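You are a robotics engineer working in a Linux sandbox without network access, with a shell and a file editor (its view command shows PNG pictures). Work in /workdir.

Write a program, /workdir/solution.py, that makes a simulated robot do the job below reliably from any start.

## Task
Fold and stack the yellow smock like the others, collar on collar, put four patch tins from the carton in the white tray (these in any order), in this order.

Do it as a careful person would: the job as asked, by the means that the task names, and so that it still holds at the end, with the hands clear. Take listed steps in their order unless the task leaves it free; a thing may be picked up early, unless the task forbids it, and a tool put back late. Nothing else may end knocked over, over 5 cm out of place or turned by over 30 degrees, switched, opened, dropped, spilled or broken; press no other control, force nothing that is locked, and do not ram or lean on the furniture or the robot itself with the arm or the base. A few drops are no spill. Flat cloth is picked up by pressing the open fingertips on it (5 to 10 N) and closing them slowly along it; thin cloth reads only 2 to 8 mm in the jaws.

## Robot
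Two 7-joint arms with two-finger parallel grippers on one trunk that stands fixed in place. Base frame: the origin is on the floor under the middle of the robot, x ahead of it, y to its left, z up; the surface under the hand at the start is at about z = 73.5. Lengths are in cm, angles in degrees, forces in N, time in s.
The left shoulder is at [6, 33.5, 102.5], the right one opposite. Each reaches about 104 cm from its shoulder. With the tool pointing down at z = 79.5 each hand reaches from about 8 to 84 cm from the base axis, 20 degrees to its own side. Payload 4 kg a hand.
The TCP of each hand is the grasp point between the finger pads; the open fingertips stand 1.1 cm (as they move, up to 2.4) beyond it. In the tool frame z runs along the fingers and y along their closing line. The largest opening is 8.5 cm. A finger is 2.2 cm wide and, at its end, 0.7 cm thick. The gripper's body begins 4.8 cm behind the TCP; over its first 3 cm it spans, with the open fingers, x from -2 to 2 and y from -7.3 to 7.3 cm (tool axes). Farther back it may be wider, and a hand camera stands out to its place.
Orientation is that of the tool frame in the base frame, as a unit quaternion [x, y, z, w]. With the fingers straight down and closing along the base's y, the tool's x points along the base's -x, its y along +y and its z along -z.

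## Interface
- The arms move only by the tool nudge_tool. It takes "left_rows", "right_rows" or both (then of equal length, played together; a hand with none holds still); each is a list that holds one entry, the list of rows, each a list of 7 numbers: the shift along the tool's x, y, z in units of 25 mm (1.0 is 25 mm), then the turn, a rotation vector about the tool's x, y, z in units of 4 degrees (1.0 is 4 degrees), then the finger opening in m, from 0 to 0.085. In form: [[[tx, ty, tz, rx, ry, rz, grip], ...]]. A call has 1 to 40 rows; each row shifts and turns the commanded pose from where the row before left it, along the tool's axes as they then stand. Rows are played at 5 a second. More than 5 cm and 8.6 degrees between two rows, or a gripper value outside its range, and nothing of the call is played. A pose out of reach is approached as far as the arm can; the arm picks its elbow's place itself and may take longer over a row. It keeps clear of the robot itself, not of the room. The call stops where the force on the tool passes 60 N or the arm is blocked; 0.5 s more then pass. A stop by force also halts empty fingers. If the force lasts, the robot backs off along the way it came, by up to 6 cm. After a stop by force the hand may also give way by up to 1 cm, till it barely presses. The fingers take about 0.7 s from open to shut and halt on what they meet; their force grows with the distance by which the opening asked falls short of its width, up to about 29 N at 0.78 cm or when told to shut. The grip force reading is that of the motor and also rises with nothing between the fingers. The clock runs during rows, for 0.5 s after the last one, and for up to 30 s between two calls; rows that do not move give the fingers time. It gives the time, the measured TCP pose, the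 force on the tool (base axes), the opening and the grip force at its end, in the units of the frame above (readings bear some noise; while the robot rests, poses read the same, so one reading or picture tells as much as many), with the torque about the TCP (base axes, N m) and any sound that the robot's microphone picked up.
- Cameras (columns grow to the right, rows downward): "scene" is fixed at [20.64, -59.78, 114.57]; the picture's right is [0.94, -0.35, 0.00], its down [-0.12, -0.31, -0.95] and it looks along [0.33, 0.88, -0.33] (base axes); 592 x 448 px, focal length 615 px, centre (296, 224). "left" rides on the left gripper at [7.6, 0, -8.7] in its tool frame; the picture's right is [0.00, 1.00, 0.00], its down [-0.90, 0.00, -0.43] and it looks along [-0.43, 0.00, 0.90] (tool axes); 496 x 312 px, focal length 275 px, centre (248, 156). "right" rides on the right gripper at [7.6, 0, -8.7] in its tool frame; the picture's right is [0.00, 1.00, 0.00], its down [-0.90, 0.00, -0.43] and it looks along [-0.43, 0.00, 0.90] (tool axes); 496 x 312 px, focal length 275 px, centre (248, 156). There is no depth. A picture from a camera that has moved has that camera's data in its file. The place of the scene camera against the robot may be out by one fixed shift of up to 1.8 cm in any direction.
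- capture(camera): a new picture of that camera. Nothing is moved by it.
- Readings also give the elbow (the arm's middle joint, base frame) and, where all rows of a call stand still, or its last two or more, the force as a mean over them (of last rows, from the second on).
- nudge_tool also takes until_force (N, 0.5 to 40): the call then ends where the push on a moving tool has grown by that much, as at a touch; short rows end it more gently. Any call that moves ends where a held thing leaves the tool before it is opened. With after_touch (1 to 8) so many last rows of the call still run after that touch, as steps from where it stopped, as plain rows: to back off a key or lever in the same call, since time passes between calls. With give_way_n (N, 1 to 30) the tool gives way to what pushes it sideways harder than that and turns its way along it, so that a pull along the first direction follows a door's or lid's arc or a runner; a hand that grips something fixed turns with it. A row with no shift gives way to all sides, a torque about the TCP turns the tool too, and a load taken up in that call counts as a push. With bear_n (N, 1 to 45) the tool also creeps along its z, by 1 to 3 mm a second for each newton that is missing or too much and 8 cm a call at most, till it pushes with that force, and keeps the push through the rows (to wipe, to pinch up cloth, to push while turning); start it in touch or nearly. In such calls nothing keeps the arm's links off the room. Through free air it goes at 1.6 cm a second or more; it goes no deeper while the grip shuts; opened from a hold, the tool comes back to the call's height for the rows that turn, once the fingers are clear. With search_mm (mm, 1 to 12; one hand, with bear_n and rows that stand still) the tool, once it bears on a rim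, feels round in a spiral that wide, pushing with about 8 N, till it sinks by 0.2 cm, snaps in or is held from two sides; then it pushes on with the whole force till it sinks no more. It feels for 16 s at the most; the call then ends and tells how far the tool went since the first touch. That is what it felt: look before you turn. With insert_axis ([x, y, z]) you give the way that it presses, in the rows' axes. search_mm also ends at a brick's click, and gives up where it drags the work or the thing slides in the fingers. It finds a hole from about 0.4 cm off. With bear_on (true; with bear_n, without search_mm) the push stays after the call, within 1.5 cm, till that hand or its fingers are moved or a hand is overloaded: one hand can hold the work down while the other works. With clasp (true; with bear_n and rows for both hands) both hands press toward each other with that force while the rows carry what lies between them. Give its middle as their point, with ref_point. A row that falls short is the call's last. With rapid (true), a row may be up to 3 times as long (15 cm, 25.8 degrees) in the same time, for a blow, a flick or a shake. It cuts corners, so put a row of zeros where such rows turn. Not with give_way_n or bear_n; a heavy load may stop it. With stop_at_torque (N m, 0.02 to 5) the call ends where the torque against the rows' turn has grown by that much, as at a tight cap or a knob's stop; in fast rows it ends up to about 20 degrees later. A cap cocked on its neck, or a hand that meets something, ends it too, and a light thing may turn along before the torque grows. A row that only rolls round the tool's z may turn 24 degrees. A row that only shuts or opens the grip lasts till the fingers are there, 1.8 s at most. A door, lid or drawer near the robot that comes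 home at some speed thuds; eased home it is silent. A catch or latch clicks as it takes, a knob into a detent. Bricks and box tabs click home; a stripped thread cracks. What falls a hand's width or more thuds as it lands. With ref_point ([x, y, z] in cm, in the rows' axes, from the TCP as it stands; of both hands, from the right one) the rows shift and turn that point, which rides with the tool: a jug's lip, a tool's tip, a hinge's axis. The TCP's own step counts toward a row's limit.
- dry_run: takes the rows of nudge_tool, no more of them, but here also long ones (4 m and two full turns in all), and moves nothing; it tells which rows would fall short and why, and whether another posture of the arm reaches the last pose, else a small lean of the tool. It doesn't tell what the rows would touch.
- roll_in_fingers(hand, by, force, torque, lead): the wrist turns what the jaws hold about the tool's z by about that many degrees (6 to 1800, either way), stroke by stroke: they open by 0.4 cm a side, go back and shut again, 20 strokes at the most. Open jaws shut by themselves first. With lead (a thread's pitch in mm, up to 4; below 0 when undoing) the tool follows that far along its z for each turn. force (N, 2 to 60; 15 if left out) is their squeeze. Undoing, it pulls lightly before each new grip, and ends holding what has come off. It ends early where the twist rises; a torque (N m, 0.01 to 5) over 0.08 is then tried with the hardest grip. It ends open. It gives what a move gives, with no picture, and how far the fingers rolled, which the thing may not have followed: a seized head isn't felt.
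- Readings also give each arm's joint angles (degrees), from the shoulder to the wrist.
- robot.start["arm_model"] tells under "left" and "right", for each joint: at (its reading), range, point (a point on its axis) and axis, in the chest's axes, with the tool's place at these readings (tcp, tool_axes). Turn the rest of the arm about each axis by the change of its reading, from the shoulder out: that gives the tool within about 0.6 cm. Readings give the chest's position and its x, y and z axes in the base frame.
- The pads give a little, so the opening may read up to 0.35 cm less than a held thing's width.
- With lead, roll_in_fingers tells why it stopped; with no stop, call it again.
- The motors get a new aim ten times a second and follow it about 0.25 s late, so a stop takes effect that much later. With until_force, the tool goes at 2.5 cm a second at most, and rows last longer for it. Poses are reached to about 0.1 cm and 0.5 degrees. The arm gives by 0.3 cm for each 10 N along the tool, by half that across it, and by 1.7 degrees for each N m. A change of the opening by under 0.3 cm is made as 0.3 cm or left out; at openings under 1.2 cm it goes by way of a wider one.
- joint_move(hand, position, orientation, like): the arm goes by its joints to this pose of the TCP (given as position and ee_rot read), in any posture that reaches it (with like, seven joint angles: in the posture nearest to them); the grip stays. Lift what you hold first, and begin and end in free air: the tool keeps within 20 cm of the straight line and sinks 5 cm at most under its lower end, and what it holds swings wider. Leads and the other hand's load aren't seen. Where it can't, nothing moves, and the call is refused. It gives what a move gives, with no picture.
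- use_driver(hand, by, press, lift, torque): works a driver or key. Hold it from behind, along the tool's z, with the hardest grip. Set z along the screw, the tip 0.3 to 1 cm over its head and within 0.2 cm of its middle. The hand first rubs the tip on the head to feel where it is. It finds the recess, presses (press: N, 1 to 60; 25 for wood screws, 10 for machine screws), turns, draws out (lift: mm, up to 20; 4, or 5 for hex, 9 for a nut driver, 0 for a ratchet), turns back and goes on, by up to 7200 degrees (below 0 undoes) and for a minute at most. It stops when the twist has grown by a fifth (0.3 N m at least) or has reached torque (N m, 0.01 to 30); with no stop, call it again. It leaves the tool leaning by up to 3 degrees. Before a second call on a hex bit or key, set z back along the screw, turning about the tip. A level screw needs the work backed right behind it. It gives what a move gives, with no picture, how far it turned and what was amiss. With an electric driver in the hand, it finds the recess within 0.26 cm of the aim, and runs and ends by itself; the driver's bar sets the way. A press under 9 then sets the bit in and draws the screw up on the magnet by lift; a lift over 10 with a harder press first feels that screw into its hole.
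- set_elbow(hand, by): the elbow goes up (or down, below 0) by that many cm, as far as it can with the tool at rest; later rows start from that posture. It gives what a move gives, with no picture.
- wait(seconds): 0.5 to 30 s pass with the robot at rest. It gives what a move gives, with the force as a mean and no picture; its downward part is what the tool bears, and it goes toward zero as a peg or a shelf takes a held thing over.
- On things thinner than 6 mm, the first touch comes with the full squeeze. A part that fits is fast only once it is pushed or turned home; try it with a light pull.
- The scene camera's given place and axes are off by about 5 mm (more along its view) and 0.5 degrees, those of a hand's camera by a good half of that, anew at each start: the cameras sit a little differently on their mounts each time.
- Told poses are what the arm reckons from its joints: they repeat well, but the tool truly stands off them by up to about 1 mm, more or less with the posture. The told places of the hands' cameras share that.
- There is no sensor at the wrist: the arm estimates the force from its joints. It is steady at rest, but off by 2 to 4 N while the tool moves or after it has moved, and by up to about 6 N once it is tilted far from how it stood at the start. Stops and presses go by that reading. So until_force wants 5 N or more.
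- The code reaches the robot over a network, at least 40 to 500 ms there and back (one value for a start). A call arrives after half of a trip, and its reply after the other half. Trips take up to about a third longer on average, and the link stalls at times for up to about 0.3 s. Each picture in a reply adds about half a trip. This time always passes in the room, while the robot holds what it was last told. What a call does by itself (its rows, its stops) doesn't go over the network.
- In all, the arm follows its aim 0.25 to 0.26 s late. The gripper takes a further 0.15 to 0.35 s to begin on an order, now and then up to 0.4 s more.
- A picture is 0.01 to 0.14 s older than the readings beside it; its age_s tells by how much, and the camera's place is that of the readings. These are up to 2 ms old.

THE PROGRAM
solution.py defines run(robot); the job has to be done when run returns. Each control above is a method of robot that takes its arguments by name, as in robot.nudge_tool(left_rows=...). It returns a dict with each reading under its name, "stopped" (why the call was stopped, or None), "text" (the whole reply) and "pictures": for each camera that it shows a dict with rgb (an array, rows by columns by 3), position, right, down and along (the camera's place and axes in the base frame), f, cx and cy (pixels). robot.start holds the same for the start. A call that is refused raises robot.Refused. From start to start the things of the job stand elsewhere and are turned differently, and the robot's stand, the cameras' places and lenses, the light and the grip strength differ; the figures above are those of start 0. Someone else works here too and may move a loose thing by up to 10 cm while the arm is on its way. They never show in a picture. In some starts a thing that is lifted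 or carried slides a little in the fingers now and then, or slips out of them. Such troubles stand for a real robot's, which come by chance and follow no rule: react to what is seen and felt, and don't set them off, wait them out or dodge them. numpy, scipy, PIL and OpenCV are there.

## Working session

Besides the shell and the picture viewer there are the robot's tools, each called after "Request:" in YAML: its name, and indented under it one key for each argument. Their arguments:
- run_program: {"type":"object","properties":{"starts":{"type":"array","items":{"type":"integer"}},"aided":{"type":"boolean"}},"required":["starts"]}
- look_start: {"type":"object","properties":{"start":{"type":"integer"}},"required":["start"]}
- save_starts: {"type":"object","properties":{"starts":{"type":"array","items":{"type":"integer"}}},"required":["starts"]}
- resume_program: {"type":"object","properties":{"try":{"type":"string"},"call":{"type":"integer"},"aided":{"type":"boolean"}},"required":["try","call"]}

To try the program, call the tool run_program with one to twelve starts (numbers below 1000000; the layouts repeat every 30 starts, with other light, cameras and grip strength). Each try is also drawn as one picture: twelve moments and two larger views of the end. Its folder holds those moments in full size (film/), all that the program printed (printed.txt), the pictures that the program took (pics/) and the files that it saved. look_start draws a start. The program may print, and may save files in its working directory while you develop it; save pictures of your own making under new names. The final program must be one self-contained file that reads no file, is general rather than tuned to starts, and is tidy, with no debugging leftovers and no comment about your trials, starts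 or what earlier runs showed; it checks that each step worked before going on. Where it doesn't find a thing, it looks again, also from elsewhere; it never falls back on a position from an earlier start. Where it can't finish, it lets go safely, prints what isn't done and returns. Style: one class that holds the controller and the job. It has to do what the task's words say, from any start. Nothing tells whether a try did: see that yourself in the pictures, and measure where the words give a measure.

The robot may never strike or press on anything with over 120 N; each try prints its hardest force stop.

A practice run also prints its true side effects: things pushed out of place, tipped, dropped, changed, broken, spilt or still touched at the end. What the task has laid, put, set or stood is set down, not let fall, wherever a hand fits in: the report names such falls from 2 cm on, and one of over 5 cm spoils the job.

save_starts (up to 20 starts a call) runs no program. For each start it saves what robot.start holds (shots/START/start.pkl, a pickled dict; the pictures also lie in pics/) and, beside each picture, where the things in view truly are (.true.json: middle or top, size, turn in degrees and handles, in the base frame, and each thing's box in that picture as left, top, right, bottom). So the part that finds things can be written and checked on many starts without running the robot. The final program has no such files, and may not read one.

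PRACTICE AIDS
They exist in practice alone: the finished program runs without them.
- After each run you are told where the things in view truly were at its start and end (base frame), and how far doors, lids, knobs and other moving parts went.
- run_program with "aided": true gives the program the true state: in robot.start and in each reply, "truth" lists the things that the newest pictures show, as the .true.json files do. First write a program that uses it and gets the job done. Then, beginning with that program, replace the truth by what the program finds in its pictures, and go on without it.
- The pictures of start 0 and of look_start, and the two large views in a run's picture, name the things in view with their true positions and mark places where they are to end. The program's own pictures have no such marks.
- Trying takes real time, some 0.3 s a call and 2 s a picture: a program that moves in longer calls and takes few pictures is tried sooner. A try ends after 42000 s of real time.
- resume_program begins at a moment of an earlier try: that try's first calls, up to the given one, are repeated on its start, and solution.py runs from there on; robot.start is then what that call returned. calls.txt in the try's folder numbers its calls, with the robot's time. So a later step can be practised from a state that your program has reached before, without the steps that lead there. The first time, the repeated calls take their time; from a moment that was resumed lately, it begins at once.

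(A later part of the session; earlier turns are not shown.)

View /workdir/view/m.png

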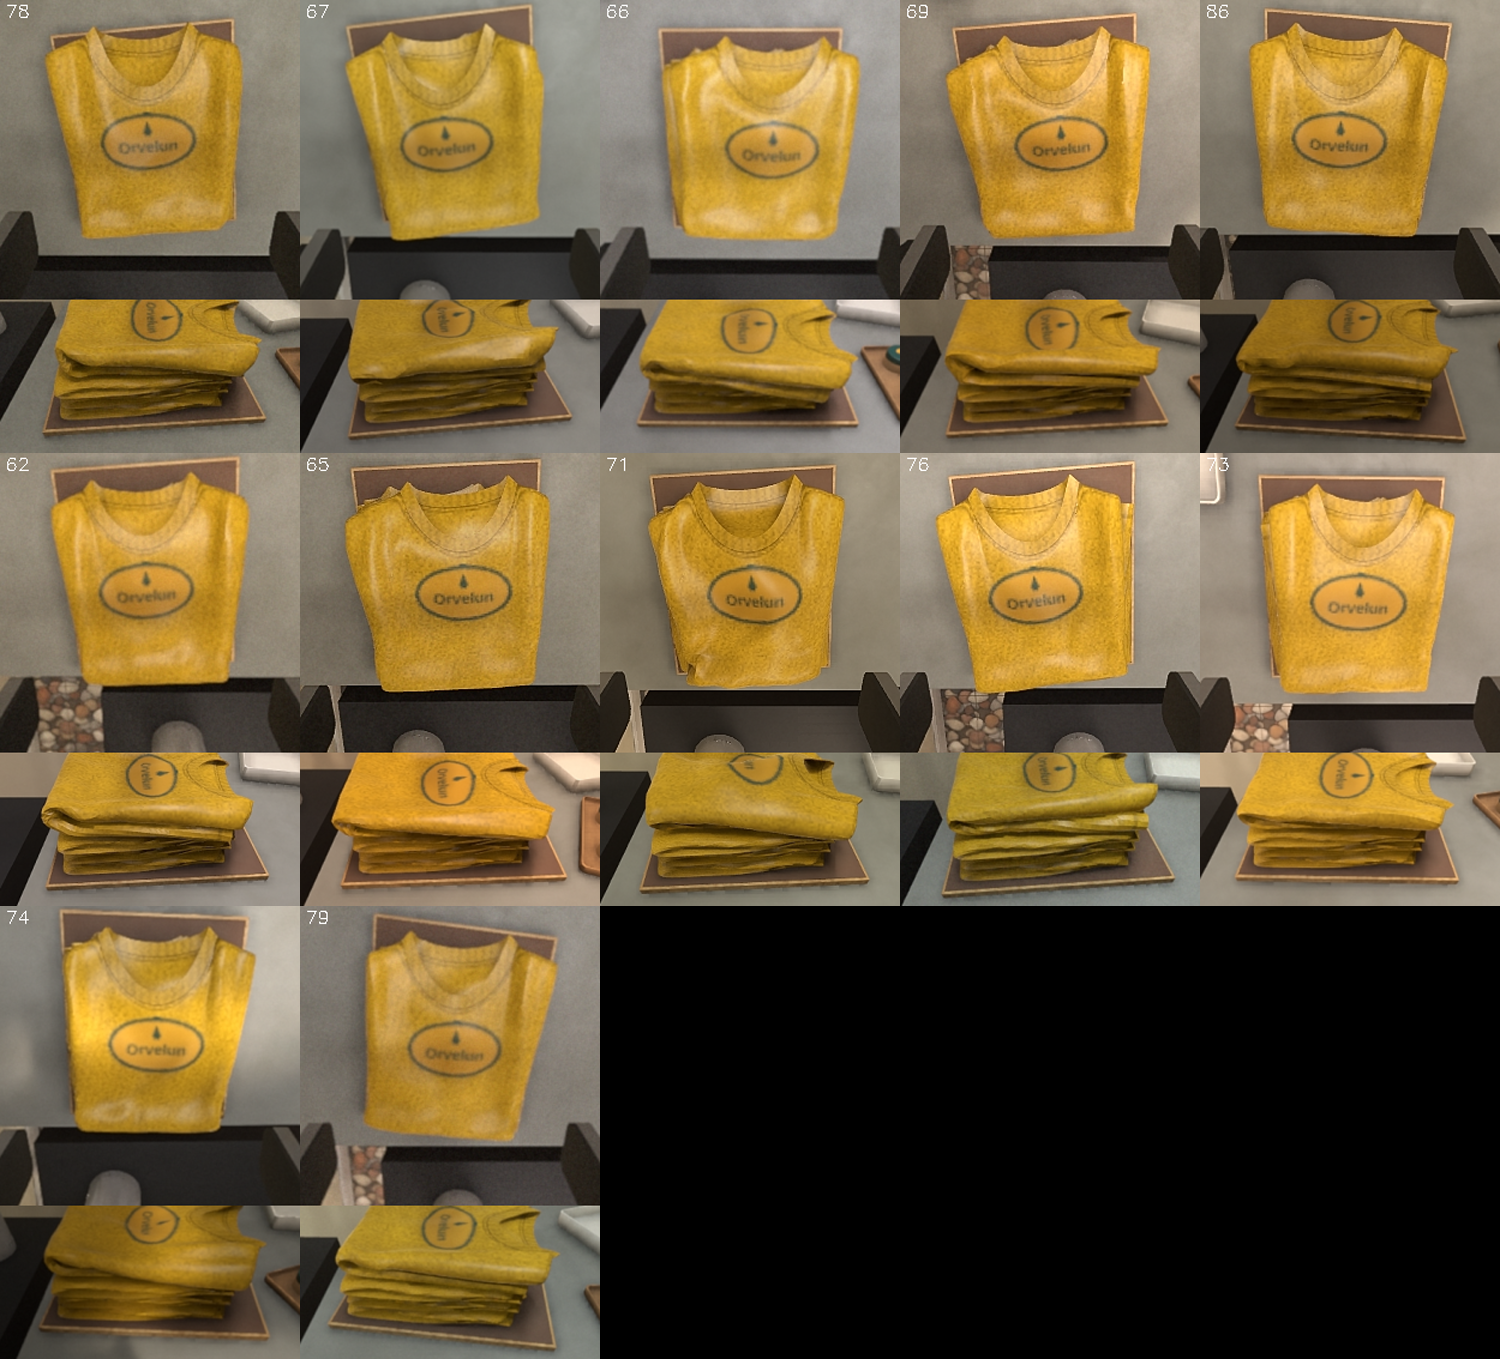

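```bash
cd /workdir; wc -l dev/main.py; ls runs | tail -30; cat dev/mk.sh; cat dev/h5.py
```

```text
771 dev/main.py
010_start2
010_start20
010_start22
010_start24
010_start3
010_start8
011_start30
011_start34
011_start35
011_start36
011_start37
011_start38
011_start40
011_start45
011_start47
011_start48
011_start54
011_start55
012_start62
012_start65
012_start66
012_start67
012_start69
012_start71
012_start73
012_start74
012_start76
012_start78
012_start79
012_start86
#!/bin/bash
cd /workdir
python3 - <<'Q' > dev/keys.py
import pickle,glob,json
K={}
for n in range(30):
    st=pickle.load(open(f'shots/{n}/start.pkl','rb'))
    x=[x for f in glob.glob(f'shots/{n}/**/*.true.json',recursive=True) for x in json.load(open(f))['things'] if x['name']=='yellow rain smock'][0]
    p=max([x for f in glob.glob(f'shots/{n}/**/*.true.json',recursive=True) for x in json.load(open(f))['things'] if x['name']=='folded rain smock'],key=lambda x:x['centre'][2])
    K[n]=x['neck'][:2]+x['centre'][:2]+p['centre'][:2]
print("KEYS =",K)
Q
sed '/^def run(robot)/,$d' dev/main.py | cat - dev/dbg.py dev/keys.py $1 > solution.py
python3 -c "import solution"
A, B, C = {}, dict(SLACK=3), dict(SLACK=5)
VAR = {18: A, 7: A, 6: A, 9: A, 26: B, 2: B, 5: B, 11: B, 16: C, 13: C, 14: C, 19: C}
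def run(robot):
    j = Dbg(robot)
    n = layout(robot)
    j.__dict__.update(VAR.get(n, {}))
    j.note("layout", n, VAR.get(n))
    j.run()
```

```bash
cd /workdir; sed -n 1,420p dev/main.py
```

```text
"""Fold the smock, stack it on its pile, then move four tins from the carton to the tray."""
import math

import cv2
import numpy as np
from scipy import ndimage
from scipy.optimize import least_squares, minimize
from scipy.spatial import cKDTree
from scipy.spatial.transform import Rotation as Rot

HANDS = ("left", "right")
SIDE = {"left": 1, "right": -1}
TABLE = 73.5
WIDE = 8.5
WRIST = 31.0
FLOOR = TABLE + 0.4
TINS, TIN_RADIUS, TIN_HEIGHT = 4, 2.5, 2.6
LOW, CLEAR, SQUEEZE = 0.6, 4.6, 4.3
TRAY_INSIDE, TRAY_TOP = np.array([8.1, 7.1]), TABLE + 3

# The table is mapped from above on a grid of CELL cm.
CELL = 0.25
GRID = np.dstack(np.meshgrid(np.arange(12, 100, CELL), np.arange(-65, 85, CELL), indexing="ij"))


class Failure(Exception):
    """A step could not be done."""


def unit(angle):
    return np.array([math.cos(math.radians(angle)), math.sin(math.radians(angle))])


def heading(vector):
    return math.degrees(math.atan2(vector[1], vector[0]))


def wrap(angle):
    return (angle + 180) % 360 - 180


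def lean(angle, toward):
    """The rotation that swings downward fingertips by an angle toward a heading."""
    return Rot.from_rotvec(np.r_[unit(toward - 90), 0] * math.radians(angle))


def tool(yaw, angle=0.0, toward=0.0):
    """Fingers down, closing across the heading yaw, and leaning if asked."""
    return lean(angle, toward) * Rot.from_euler("z", yaw, degrees=True) * Rot.from_quat([0, 1, 0, 0])


def tip_length(opening):
    """How far the fingertips stand beyond the TCP."""
    return math.sqrt(32.66 - (opening / 2 - 0.55) ** 2) - 3.29


def tips_at(xy, z, rot, opening=0.6):
    """TCP position that has the fingertips over xy with their lowest corner at z."""
    axes = rot.as_matrix()
    corner = abs(axes[2, 0]) * 1.1 + abs(axes[2, 1]) * (opening / 2 + 0.7)
    return np.array([xy[0], xy[1], z + corner]) - axes[:, 2] * tip_length(opening)


class Frame:
    """A place and heading on the table: u runs along the heading, v to its left."""

    def __init__(self, origin, angle):
        self.origin, self.angle = np.array(origin, float), float(angle)
        self.axes = np.array([unit(angle), unit(angle + 90)])

    def world(self, uv):
        return self.origin + np.asarray(uv) @ self.axes

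    def local(self, xy):
        return (np.asarray(xy) - self.origin) @ self.axes.T


class Job:
    def __init__(self, robot):
        self.robot = robot
        self.state = robot.start
        self.model = robot.start["arm_model"]
        self.chest = np.array(robot.start["chest position"])
        self.grip = {hand: WIDE for hand in HANDS}
        self.pile = None

    # ---------------------------------------------------------------- arms

    def position(self, hand):
        return np.array(self.state[hand + "_position"])

    def rotation(self, hand):
        return Rot.from_quat(self.state[hand + "_ee_rot"])

    def tips(self, hand):
        """Where the shut fingertips would be, as pose() takes them."""
        return self.position(hand) - tips_at([0, 0], 0, self.rotation(hand))

    def forward(self, hand, joints):
        """TCP, tool axes, and a point and the axis of each joint, at these joint angles."""
        model = self.model[hand]
        turn, shift, points, axes = np.eye(3), self.chest.copy(), [], []
        steps = Rot.from_rotvec(np.array(model["axis"]) * np.radians(joints - model["at"])[:, None]).as_matrix()
        for point, axis, step in zip(np.array(model["point"]), np.array(model["axis"]), steps):
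            points.append(turn @ point + shift)
            axes.append(turn @ axis)
            shift, turn = shift + turn @ (point - step @ point), turn @ step
        return turn @ model["tcp"] + shift, turn @ np.array(model["tool_axes"]).T, np.array(points), np.array(axes)

    def posture(self, hand, position, rot, swing=0.0):
        """Joint angles for a pose, the elbow up and swung outward by swing."""
        low, high = np.array(self.model[hand]["range"]).T + [[3], [-3]]
        bearing = heading(position[:2] - self.model[hand]["point"][1][:2])
        roll = wrap(SIDE[hand] * (bearing - heading(rot.apply([1, 0, 0]))))
        joints = np.array([-SIDE[hand] * bearing - swing, 35, -1.5 * swing, 80, 0, 60, np.clip(roll, -165, 165)])
        ease = np.array([0.05, 1, 1, 1, 1, 1, 1])
        for _ in range(80):
            tcp, axes, points, spins = self.forward(hand, joints)
            miss = np.r_[position - tcp, 30 * (rot * Rot.from_matrix(axes).inv()).as_rotvec()]
            if np.abs(miss).max() < 0.03:
                break
            slope = np.vstack([np.cross(spins, tcp - points).T, 30 * spins.T]) * ease
            change = ease * np.degrees(slope.T @ np.linalg.solve(slope @ slope.T + 4 * np.eye(6), miss))
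            joints = np.clip(joints + change * min(1, 15 / np.abs(change).max()), low, high)
        return joints

    def pose(self, hand, tips, rot, toward=None):
        """The pose that has the shut fingertips at a place, leaning further only as the arm's reach needs."""
        shoulder = self.chest + self.model[hand]["point"][1]
        toward = heading(tips - shoulder) if toward is None else toward
        for angle in sorted(range(-55, 56), key=abs):
            leaning = lean(angle, toward) * rot
            position = tips_at(tips, tips[2], leaning)
            if 29 <= np.linalg.norm(position - leaning.apply([0, 0, WRIST]) - shoulder) <= 71:
                return position, leaning
        raise Failure("a place is out of the %s hand's reach" % hand)

    def jump(self, hand, position, rot, swing=0.0):
        """Go to a pose by the joints, which also settles the arm's posture."""
        position = np.array(position, float)
        for tried in (swing, swing + 20, swing - 20):
            try:
                self.state = self.robot.joint_move(hand=hand, position=position.tolist(), orientation=rot.as_quat().tolist(),
                                                   like=self.posture(hand, position, rot, tried).tolist())
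            except self.robot.Refused:
                continue
            if np.linalg.norm(self.position(hand) - position) < 1.5:
                return
        if not self.move({hand: [(position, rot)]}):
            raise Failure("the %s hand cannot get to its place" % hand)

    def go(self, hand, position, rot):
        """Go through free air to a pose: straight where the wrist need not turn far, else by the joints."""
        if (rot * self.rotation(hand).inv()).magnitude() > 2 or not self.move({hand: [(position, rot)]}):
            self.jump(hand, position, rot)

    def rise(self, by):
        """Lift both hands, then open them wide."""
        self.move({hand: [self.pose(hand, self.tips(hand) + [0, 0, by], self.rotation(hand)), (None, None, WIDE)]
                   for hand in HANDS})

    def rows(self, ways, step, turn):
        """Rows that take the hands together through waypoints (position, rotation, opening; None keeps)."""
        now = {hand: (self.position(hand), self.rotation(hand), self.grip[hand]) for hand in ways}
        rows = {hand: [] for hand in ways}
        for goals in zip(*ways.values()):
            legs, count = {}, 1
            for hand, goal in zip(ways, goals):
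                (p0, r0, _), goal = now[hand], tuple(goal) + (None,) * (3 - len(goal))
                now[hand] = p1, r1, opening = tuple(old if new is None else new for old, new in zip(now[hand], goal))
                legs[hand] = shift, spin, _, _ = np.subtract(p1, p0), (r0.inv() * r1).as_rotvec(), r0, opening
                count = max(count, math.ceil(np.linalg.norm(shift) / step - 0.01),
                            math.ceil(math.degrees(np.linalg.norm(spin)) / turn))
            for hand, (shift, spin, r0, opening) in legs.items():
                for i in range(count):
                    along = (r0 * Rot.from_rotvec(spin * i / count)).inv().apply(shift / count)
                    rows[hand].append(np.r_[along / 2.5, np.degrees(spin) / count / 4, opening / 100].tolist())
        return rows

    def move(self, ways, step=4.5, turn=8.0, **options):
        """Play waypoints; tells whether the hands got to the last one."""
        rows = self.rows(ways, step, turn)
        for first in range(0, len(next(iter(rows.values()))), 40):
            part = {hand + "_rows": [rows[hand][first:first + 40]] for hand in rows}
            self.state = self.robot.nudge_tool(**part, **options)
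            for hand in rows:
                self.grip[hand] = round(part[hand + "_rows"][0][-1][6] * 100, 3)
            if self.state["stopped"] or "out of reach" in self.state["text"]:
                return False
        return True

    # ---------------------------------------------------------------- seeing

    def picture(self, camera):
        return self.robot.capture(camera=camera)["pictures"][camera]

    @staticmethod
    def balanced(picture):
        """The picture's colours with the grey table made neutral."""
        rgb = cv2.GaussianBlur(picture["rgb"].astype(np.float32), (0, 0), 0.7) + 3
        plain = (rgb.min(2) > 0.7 * rgb.max(2)) & (rgb.max(2) > 55)
        if plain.mean() < 0.02:
            return rgb
        return rgb / np.median((rgb / rgb.mean(2, keepdims=True))[plain], axis=0)

    @staticmethod
    def unhidden(picture):
        """The part of a hand camera's picture that the open fingers leave free."""
        free = np.ones(picture["rgb"].shape[:2], np.float32)
        finger = np.array([[-0.325, 0.15], [-0.43, 0.15], [-0.58, 0.24], [-0.75, 0.42], [-1, 0.48], [-1, 0.7],
                           [-0.43, 0.7], [-0.325, 0.33]])
        for side in (1, -1):
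            corners = finger * [side, 1] * picture["f"] + [picture["cx"], picture["cy"]]
            cv2.fillPoly(free, [corners.round().astype(np.int32)], 0)
        return free

    def top_view(self, pictures, z):
        """Colours of the plane at height z on the grid, each cell from the picture that sees it most steeply."""
        colours, best = np.ones(GRID.shape[:2] + (3,), np.float32), np.zeros(GRID.shape[:2])
        for picture in pictures:
            ray = np.dstack([GRID, np.full(GRID.shape[:2], z)]) - picture["position"]
            depth = np.maximum(ray @ picture["along"], 1e-3)
            col, row = ((picture[middle] - 0.5 + picture["f"] * (ray @ picture[axis]) / depth).astype(np.float32)
                        for middle, axis in (("cx", "right"), ("cy", "down")))
            seen = cv2.remap(self.unhidden(picture), col, row, cv2.INTER_LINEAR) > 0.99
            steep = seen * -ray[..., 2] / np.linalg.norm(ray, axis=2)
            better = steep > best
            colours[better] = cv2.remap(self.balanced(picture), col, row, cv2.INTER_LINEAR)[better]
            best = np.maximum(best, steep)
        return colours, best > 0

    @staticmethod
    def yellow(colours):
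        red, green, blue = np.moveaxis(colours, -1, 0)
        return (green - blue > 0.25 * red) & (green - blue > 0.55 * (red - blue)) & (red > 0.9 * green)

    def cloths(self, pictures, z):
        """Masks of the yellow cloths that are wholly in sight on the plane at z, largest first."""
        colours, seen = self.top_view(pictures, z)
        mask = ndimage.binary_fill_holes(ndimage.binary_closing(self.yellow(colours), iterations=2))
        labels, count = ndimage.label(ndimage.binary_opening(mask, iterations=2))
        parts = [part for part in (labels == i for i in range(1, count + 1)) if part.sum() * CELL ** 2 > 150]
        whole = [part for part in parts if seen[ndimage.binary_dilation(part, iterations=2) & ~part].mean() > 0.96]
        return sorted(whole, key=np.sum, reverse=True)

    @staticmethod
    def outline(mask):
        contours, _ = cv2.findContours(mask.astype(np.uint8), cv2.RETR_EXTERNAL, cv2.CHAIN_APPROX_NONE)
        cols, rows = max(contours, key=len)[:, 0].T
        return ndimage.gaussian_filter1d(GRID[rows, cols], 1.5, axis=0, mode="wrap")

    def mirror_frame(self, mask, angles):
        """The cloth's axis of symmetry, sought among these headings."""
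        edge, middle = self.outline(mask), GRID[mask].mean(0)
        tree = cKDTree(edge)

        def frame(fit):
            return Frame(middle + unit(fit[0] + 90) * fit[1], fit[0])

        def gaps(fit):
            return tree.query(frame(fit).world(frame(fit).local(edge[::2]) * [1, -1]))[0]

        first = min(angles, key=lambda angle: gaps([angle, 0]).mean())
        return frame(least_squares(gaps, [first, 0], loss="soft_l1", f_scale=0.4, diff_step=None, x_scale=[2, 1]).x)

    @staticmethod
    def span(points, axis, low, high):
        """Typical least and greatest coordinate along axis, over a band of the other coordinate."""
        bands = [points[np.abs(points[:, 1 - axis] - at) < 0.3, axis] for at in np.linspace(low, high, 12)]
        bands = [band for band in bands if len(band)]
        if not bands:
            raise Failure("the cloth is not where it should be")
        return np.median([band.min() for band in bands]), np.median([band.max() for band in bands])

    def logo(self, picture, near, z):
        """Direction in which the camera sees the middle of the dark oval nearest to a place, or None."""
        rgb = self.balanced(picture)
        cloth = self.yellow(rgb)
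        inside = ndimage.binary_fill_holes(ndimage.binary_closing(cloth, iterations=3))
        red = rgb[..., 0]
        ink = inside & (red < 0.75 * cv2.medianBlur(np.clip(red, 0, 255).astype(np.uint8), 21))
        ovals = ndimage.binary_opening(ndimage.binary_fill_holes(ndimage.binary_dilation(ink)), iterations=6)
        labels, count = ndimage.label(ovals)
        found = []
        for i in range(1, count + 1):
            rays = self.rays(picture, *np.nonzero(labels == i))
            spots = picture["position"][:2] + rays[:, :2] * (z - picture["position"][2]) / rays[:, 2:]
            area = cv2.contourArea(cv2.convexHull(spots.astype(np.float32)))
            if 30 < area < 140:
                found.append(cv2.fitEllipse(cv2.convexHull(spots.astype(np.float32)))[0])
        found = [spot for spot in found if np.linalg.norm(np.subtract(spot, near)) < 12]
        return np.r_[found[0], z] - picture["position"] if len(found) == 1 else None

    @staticmethod
    def rays(picture, rows, cols):
        return (picture["along"] + np.outer(cols + 0.5 - picture["cx"], picture["right"]) / picture["f"]
                + np.outer(rows + 0.5 - picture["cy"], picture["down"]) / picture["f"])

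    def find_tins(self, pictures):
        """Middles of the teal lids in sight."""
        red, green, blue = np.moveaxis(self.top_view(pictures, FLOOR + TIN_HEIGHT - 0.2)[0], -1, 0)
        teal = np.clip((green / red - 1.03) / 0.12, 0, 1) * (green > 0.85 * blue)
        radius = np.hypot(*np.mgrid[-14:15, -14:15]) * CELL - TIN_RADIUS
        lid, around = (radius > -1.5) & (radius < 0), (radius > 0.2) & (radius < 0.8)
        score = cv2.GaussianBlur(cv2.filter2D(teal, -1, lid / lid.sum() - around / around.sum()), (0, 0), 1)
        labels, count = ndimage.label((score > 0.35) & (score > ndimage.maximum_filter(score, 21) - 0.08))
        return [GRID[labels == i].mean(0) for i in range(1, count + 1)]

    @staticmethod
    def rim_contrast(light, middles, angle, slack=0):
        """For trays at these middles, how much each side's rim outshines the table; nan where it is out of sight."""
        run = np.linspace(-0.8, 0.8, 12)
        sides = np.array([np.roll(np.c_[np.full(12, sign), run], axis, 1) for axis in (0, 1) for sign in (1, -1)])
        rim = sides * (TRAY_INSIDE + 0.2)

        def level(image, points):
            cells = (middles[:, None, None] + points @ Frame([0, 0], angle).axes - GRID[0, 0]) / CELL
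            return ndimage.map_coordinates(image, np.moveaxis(cells, -1, 0), order=1, cval=np.nan)

        widened = cv2.dilate(light, np.ones((2 * slack + 1,) * 2)) if slack else light
        steps = np.clip(level(widened, rim) - level(light, rim + np.trunc(sides) * (0.9 + slack * CELL)), -0.5, 0.5)
        count = np.isfinite(steps).sum(2)
        return np.nansum(steps, 2) / np.where(count > 4, count, np.nan)

    def lightness(self, pictures):
        """The logarithm of the blue at the height of the tray's rim; nan where it is out of sight."""
        colours, seen = self.top_view(pictures, TRAY_TOP)
        return np.log(np.where(seen, colours[..., 2], np.nan))

    def find_tray(self, pictures):
        """The frame of the tray, found by its rim, which is whiter than the table on all four sides; or None."""
        light = self.lightness(pictures)

        def score(middles, angle, slack=0):
            sides = np.nan_to_num(self.rim_contrast(light, middles, angle, slack))
            return (sides.min(1) + sides.mean(1)) / 2

        middles = GRID[::3, ::3][np.isfinite(light[::3, ::3])]
        scores = np.array([score(middles, angle, 1) for angle in range(0, 180, 5)])
        fits = []
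        for turn, index in zip(*np.unravel_index(np.argsort(-scores.ravel())[:6], scores.shape)):
            first = np.r_[middles[index], 5 * turn]
            fits.append(minimize(lambda fit: -score(fit[None, :2], fit[2])[0], first, method="Nelder-Mead",
                                 options={"initial_simplex": first + np.r_[[[0, 0, 0]], np.diag([0.3, 0.3, 2])]}))
        best = min(fits, key=lambda fit: fit.fun)
        return Frame(best.x[:2], best.x[2]) if best.fun < -0.2 else None

    def look(self, hand, x, y, z=110.0):
        """A picture from straight above a place."""
        self.go(hand, *self.pose(hand, np.array([x, y, z - 2.4]), tool(180, np.interp(x, [40, 60], [5, 22]))))
        return self.picture(hand)

    def search(self, what, find, hand, rounds):
        """Look from one round of places after another, till the pictures so far show the thing."""
        pictures = []
        for places in rounds:
            places = sorted(places, key=lambda place: np.linalg.norm(self.position(hand)[:2] - place[:2]))
            pictures += [self.look(hand, *place) for place in places]
            found = find(pictures)
            if found is not None:
                return found
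        raise Failure("%s is not in sight" % what)

    def see_smock(self, y, least):
        """The mask of the smock on the table, which covers at least that area, looked for at y first."""
        def find(pictures):
            return next((mask for mask in self.cloths(pictures, TABLE + 0.7) if mask.sum() * CELL ** 2 > least
                         and not (self.pile and np.linalg.norm(GRID[mask].mean(0) - self.pile.world([12, 0])) < 18)), None)

        return self.search("the smock", find, "right", [[(40, across), (60, across)] for across in (y, -32, 2)])

    def see_pile(self, near, z, offsets):
        """The mask of the garment that lies at height z near a place, looked at from the offsets given."""
        def find(pictures):
            return next((mask for mask in self.cloths(pictures, z) if np.linalg.norm(GRID[mask].mean(0) - near) < 18), None)

        rounds = [[(near[0] + dx, near[1] + dy, 113) for dx, dy in places]
                  for places in (offsets, [(0, 12), (0, -12)], [(14, 0)])]
        return self.search("the pile", find, "left", rounds)

    def measure_smock(self, y):
        """Learn the outline of the smock as it lies open; its frame runs from the hem's middle to the collar."""
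        self.mask = self.see_smock(y, 1200)
        frame = self.mirror_frame(self.mask, range(0, 180, 2))
        cells = frame.local(GRID[self.mask])
        if cells[np.abs(cells[:, 1]) > 0.9 * cells[:, 1].max(), 0].mean() < 0:
            frame, cells = Frame(frame.origin, wrap(frame.angle + 180)), -cells
        self.smock = Frame(frame.world([self.span(cells, 0, -12, 12)[0], 0]), frame.angle)
        self.body = self.smock.local(GRID[self.mask])
        self.shape = self.smock.local(self.outline(self.mask))
        self.length = self.body[:, 0].max()
        self.sleeve, self.hem = self.body[:, 1].max(), self.span(self.body, 1, 2, 8)[1]

    def track_smock(self, guess):
        """Look at the smock again and fit the part of its outline that is still unfolded."""
        self.rise(8)
        self.go("left", np.r_[self.pile.world([16, 0]), 113], tool(180, 5))
        middle = guess.world([self.length / 2, 0])
        self.mask = self.see_smock(middle[1], 750)
        tree = cKDTree(self.outline(self.mask))
        fits = [least_squares(lambda fit: tree.query(Frame(fit[:2], fit[2]).world(self.shape))[0],
                              np.r_[origin + guess.axes[1] * off, guess.angle], loss="soft_l1", f_scale=0.3)
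                for origin in (guess.origin, guess.origin + GRID[self.mask].mean(0) - middle) for off in (-4, 0, 4)]
        best = min(fits, key=lambda fit: fit.cost)
        self.misfit = best.fun.mean()
        if best.fun.mean() > 1.5:
            raise Failure("the smock lies rumpled")
        self.smock = Frame(best.x[:2], wrap(best.x[2]))

    def smock_unmoved(self):
        """Whether the hands, hovering over the smock, see its edges where they were."""
        colours, seen = self.top_view([self.picture(hand) for hand in HANDS], TABLE + 0.9)
        depth = ndimage.distance_transform_edt(self.mask) + ndimage.distance_transform_edt(~self.mask)
        beside_edges = seen & (np.abs(depth * CELL - 1.6) < 0.3)
        return (self.yellow(colours) == self.mask)[beside_edges].mean() > 0.88

    def measure_pile(self, near):
        """The top garment of the pile; its frame runs from the middle of its fold to the collar."""
        mask = self.see_pile(near, self.pile_top - 0.5, [(4, -2)])
        middle, _, angle = cv2.minAreaRect(GRID[mask].astype(np.float32))
```

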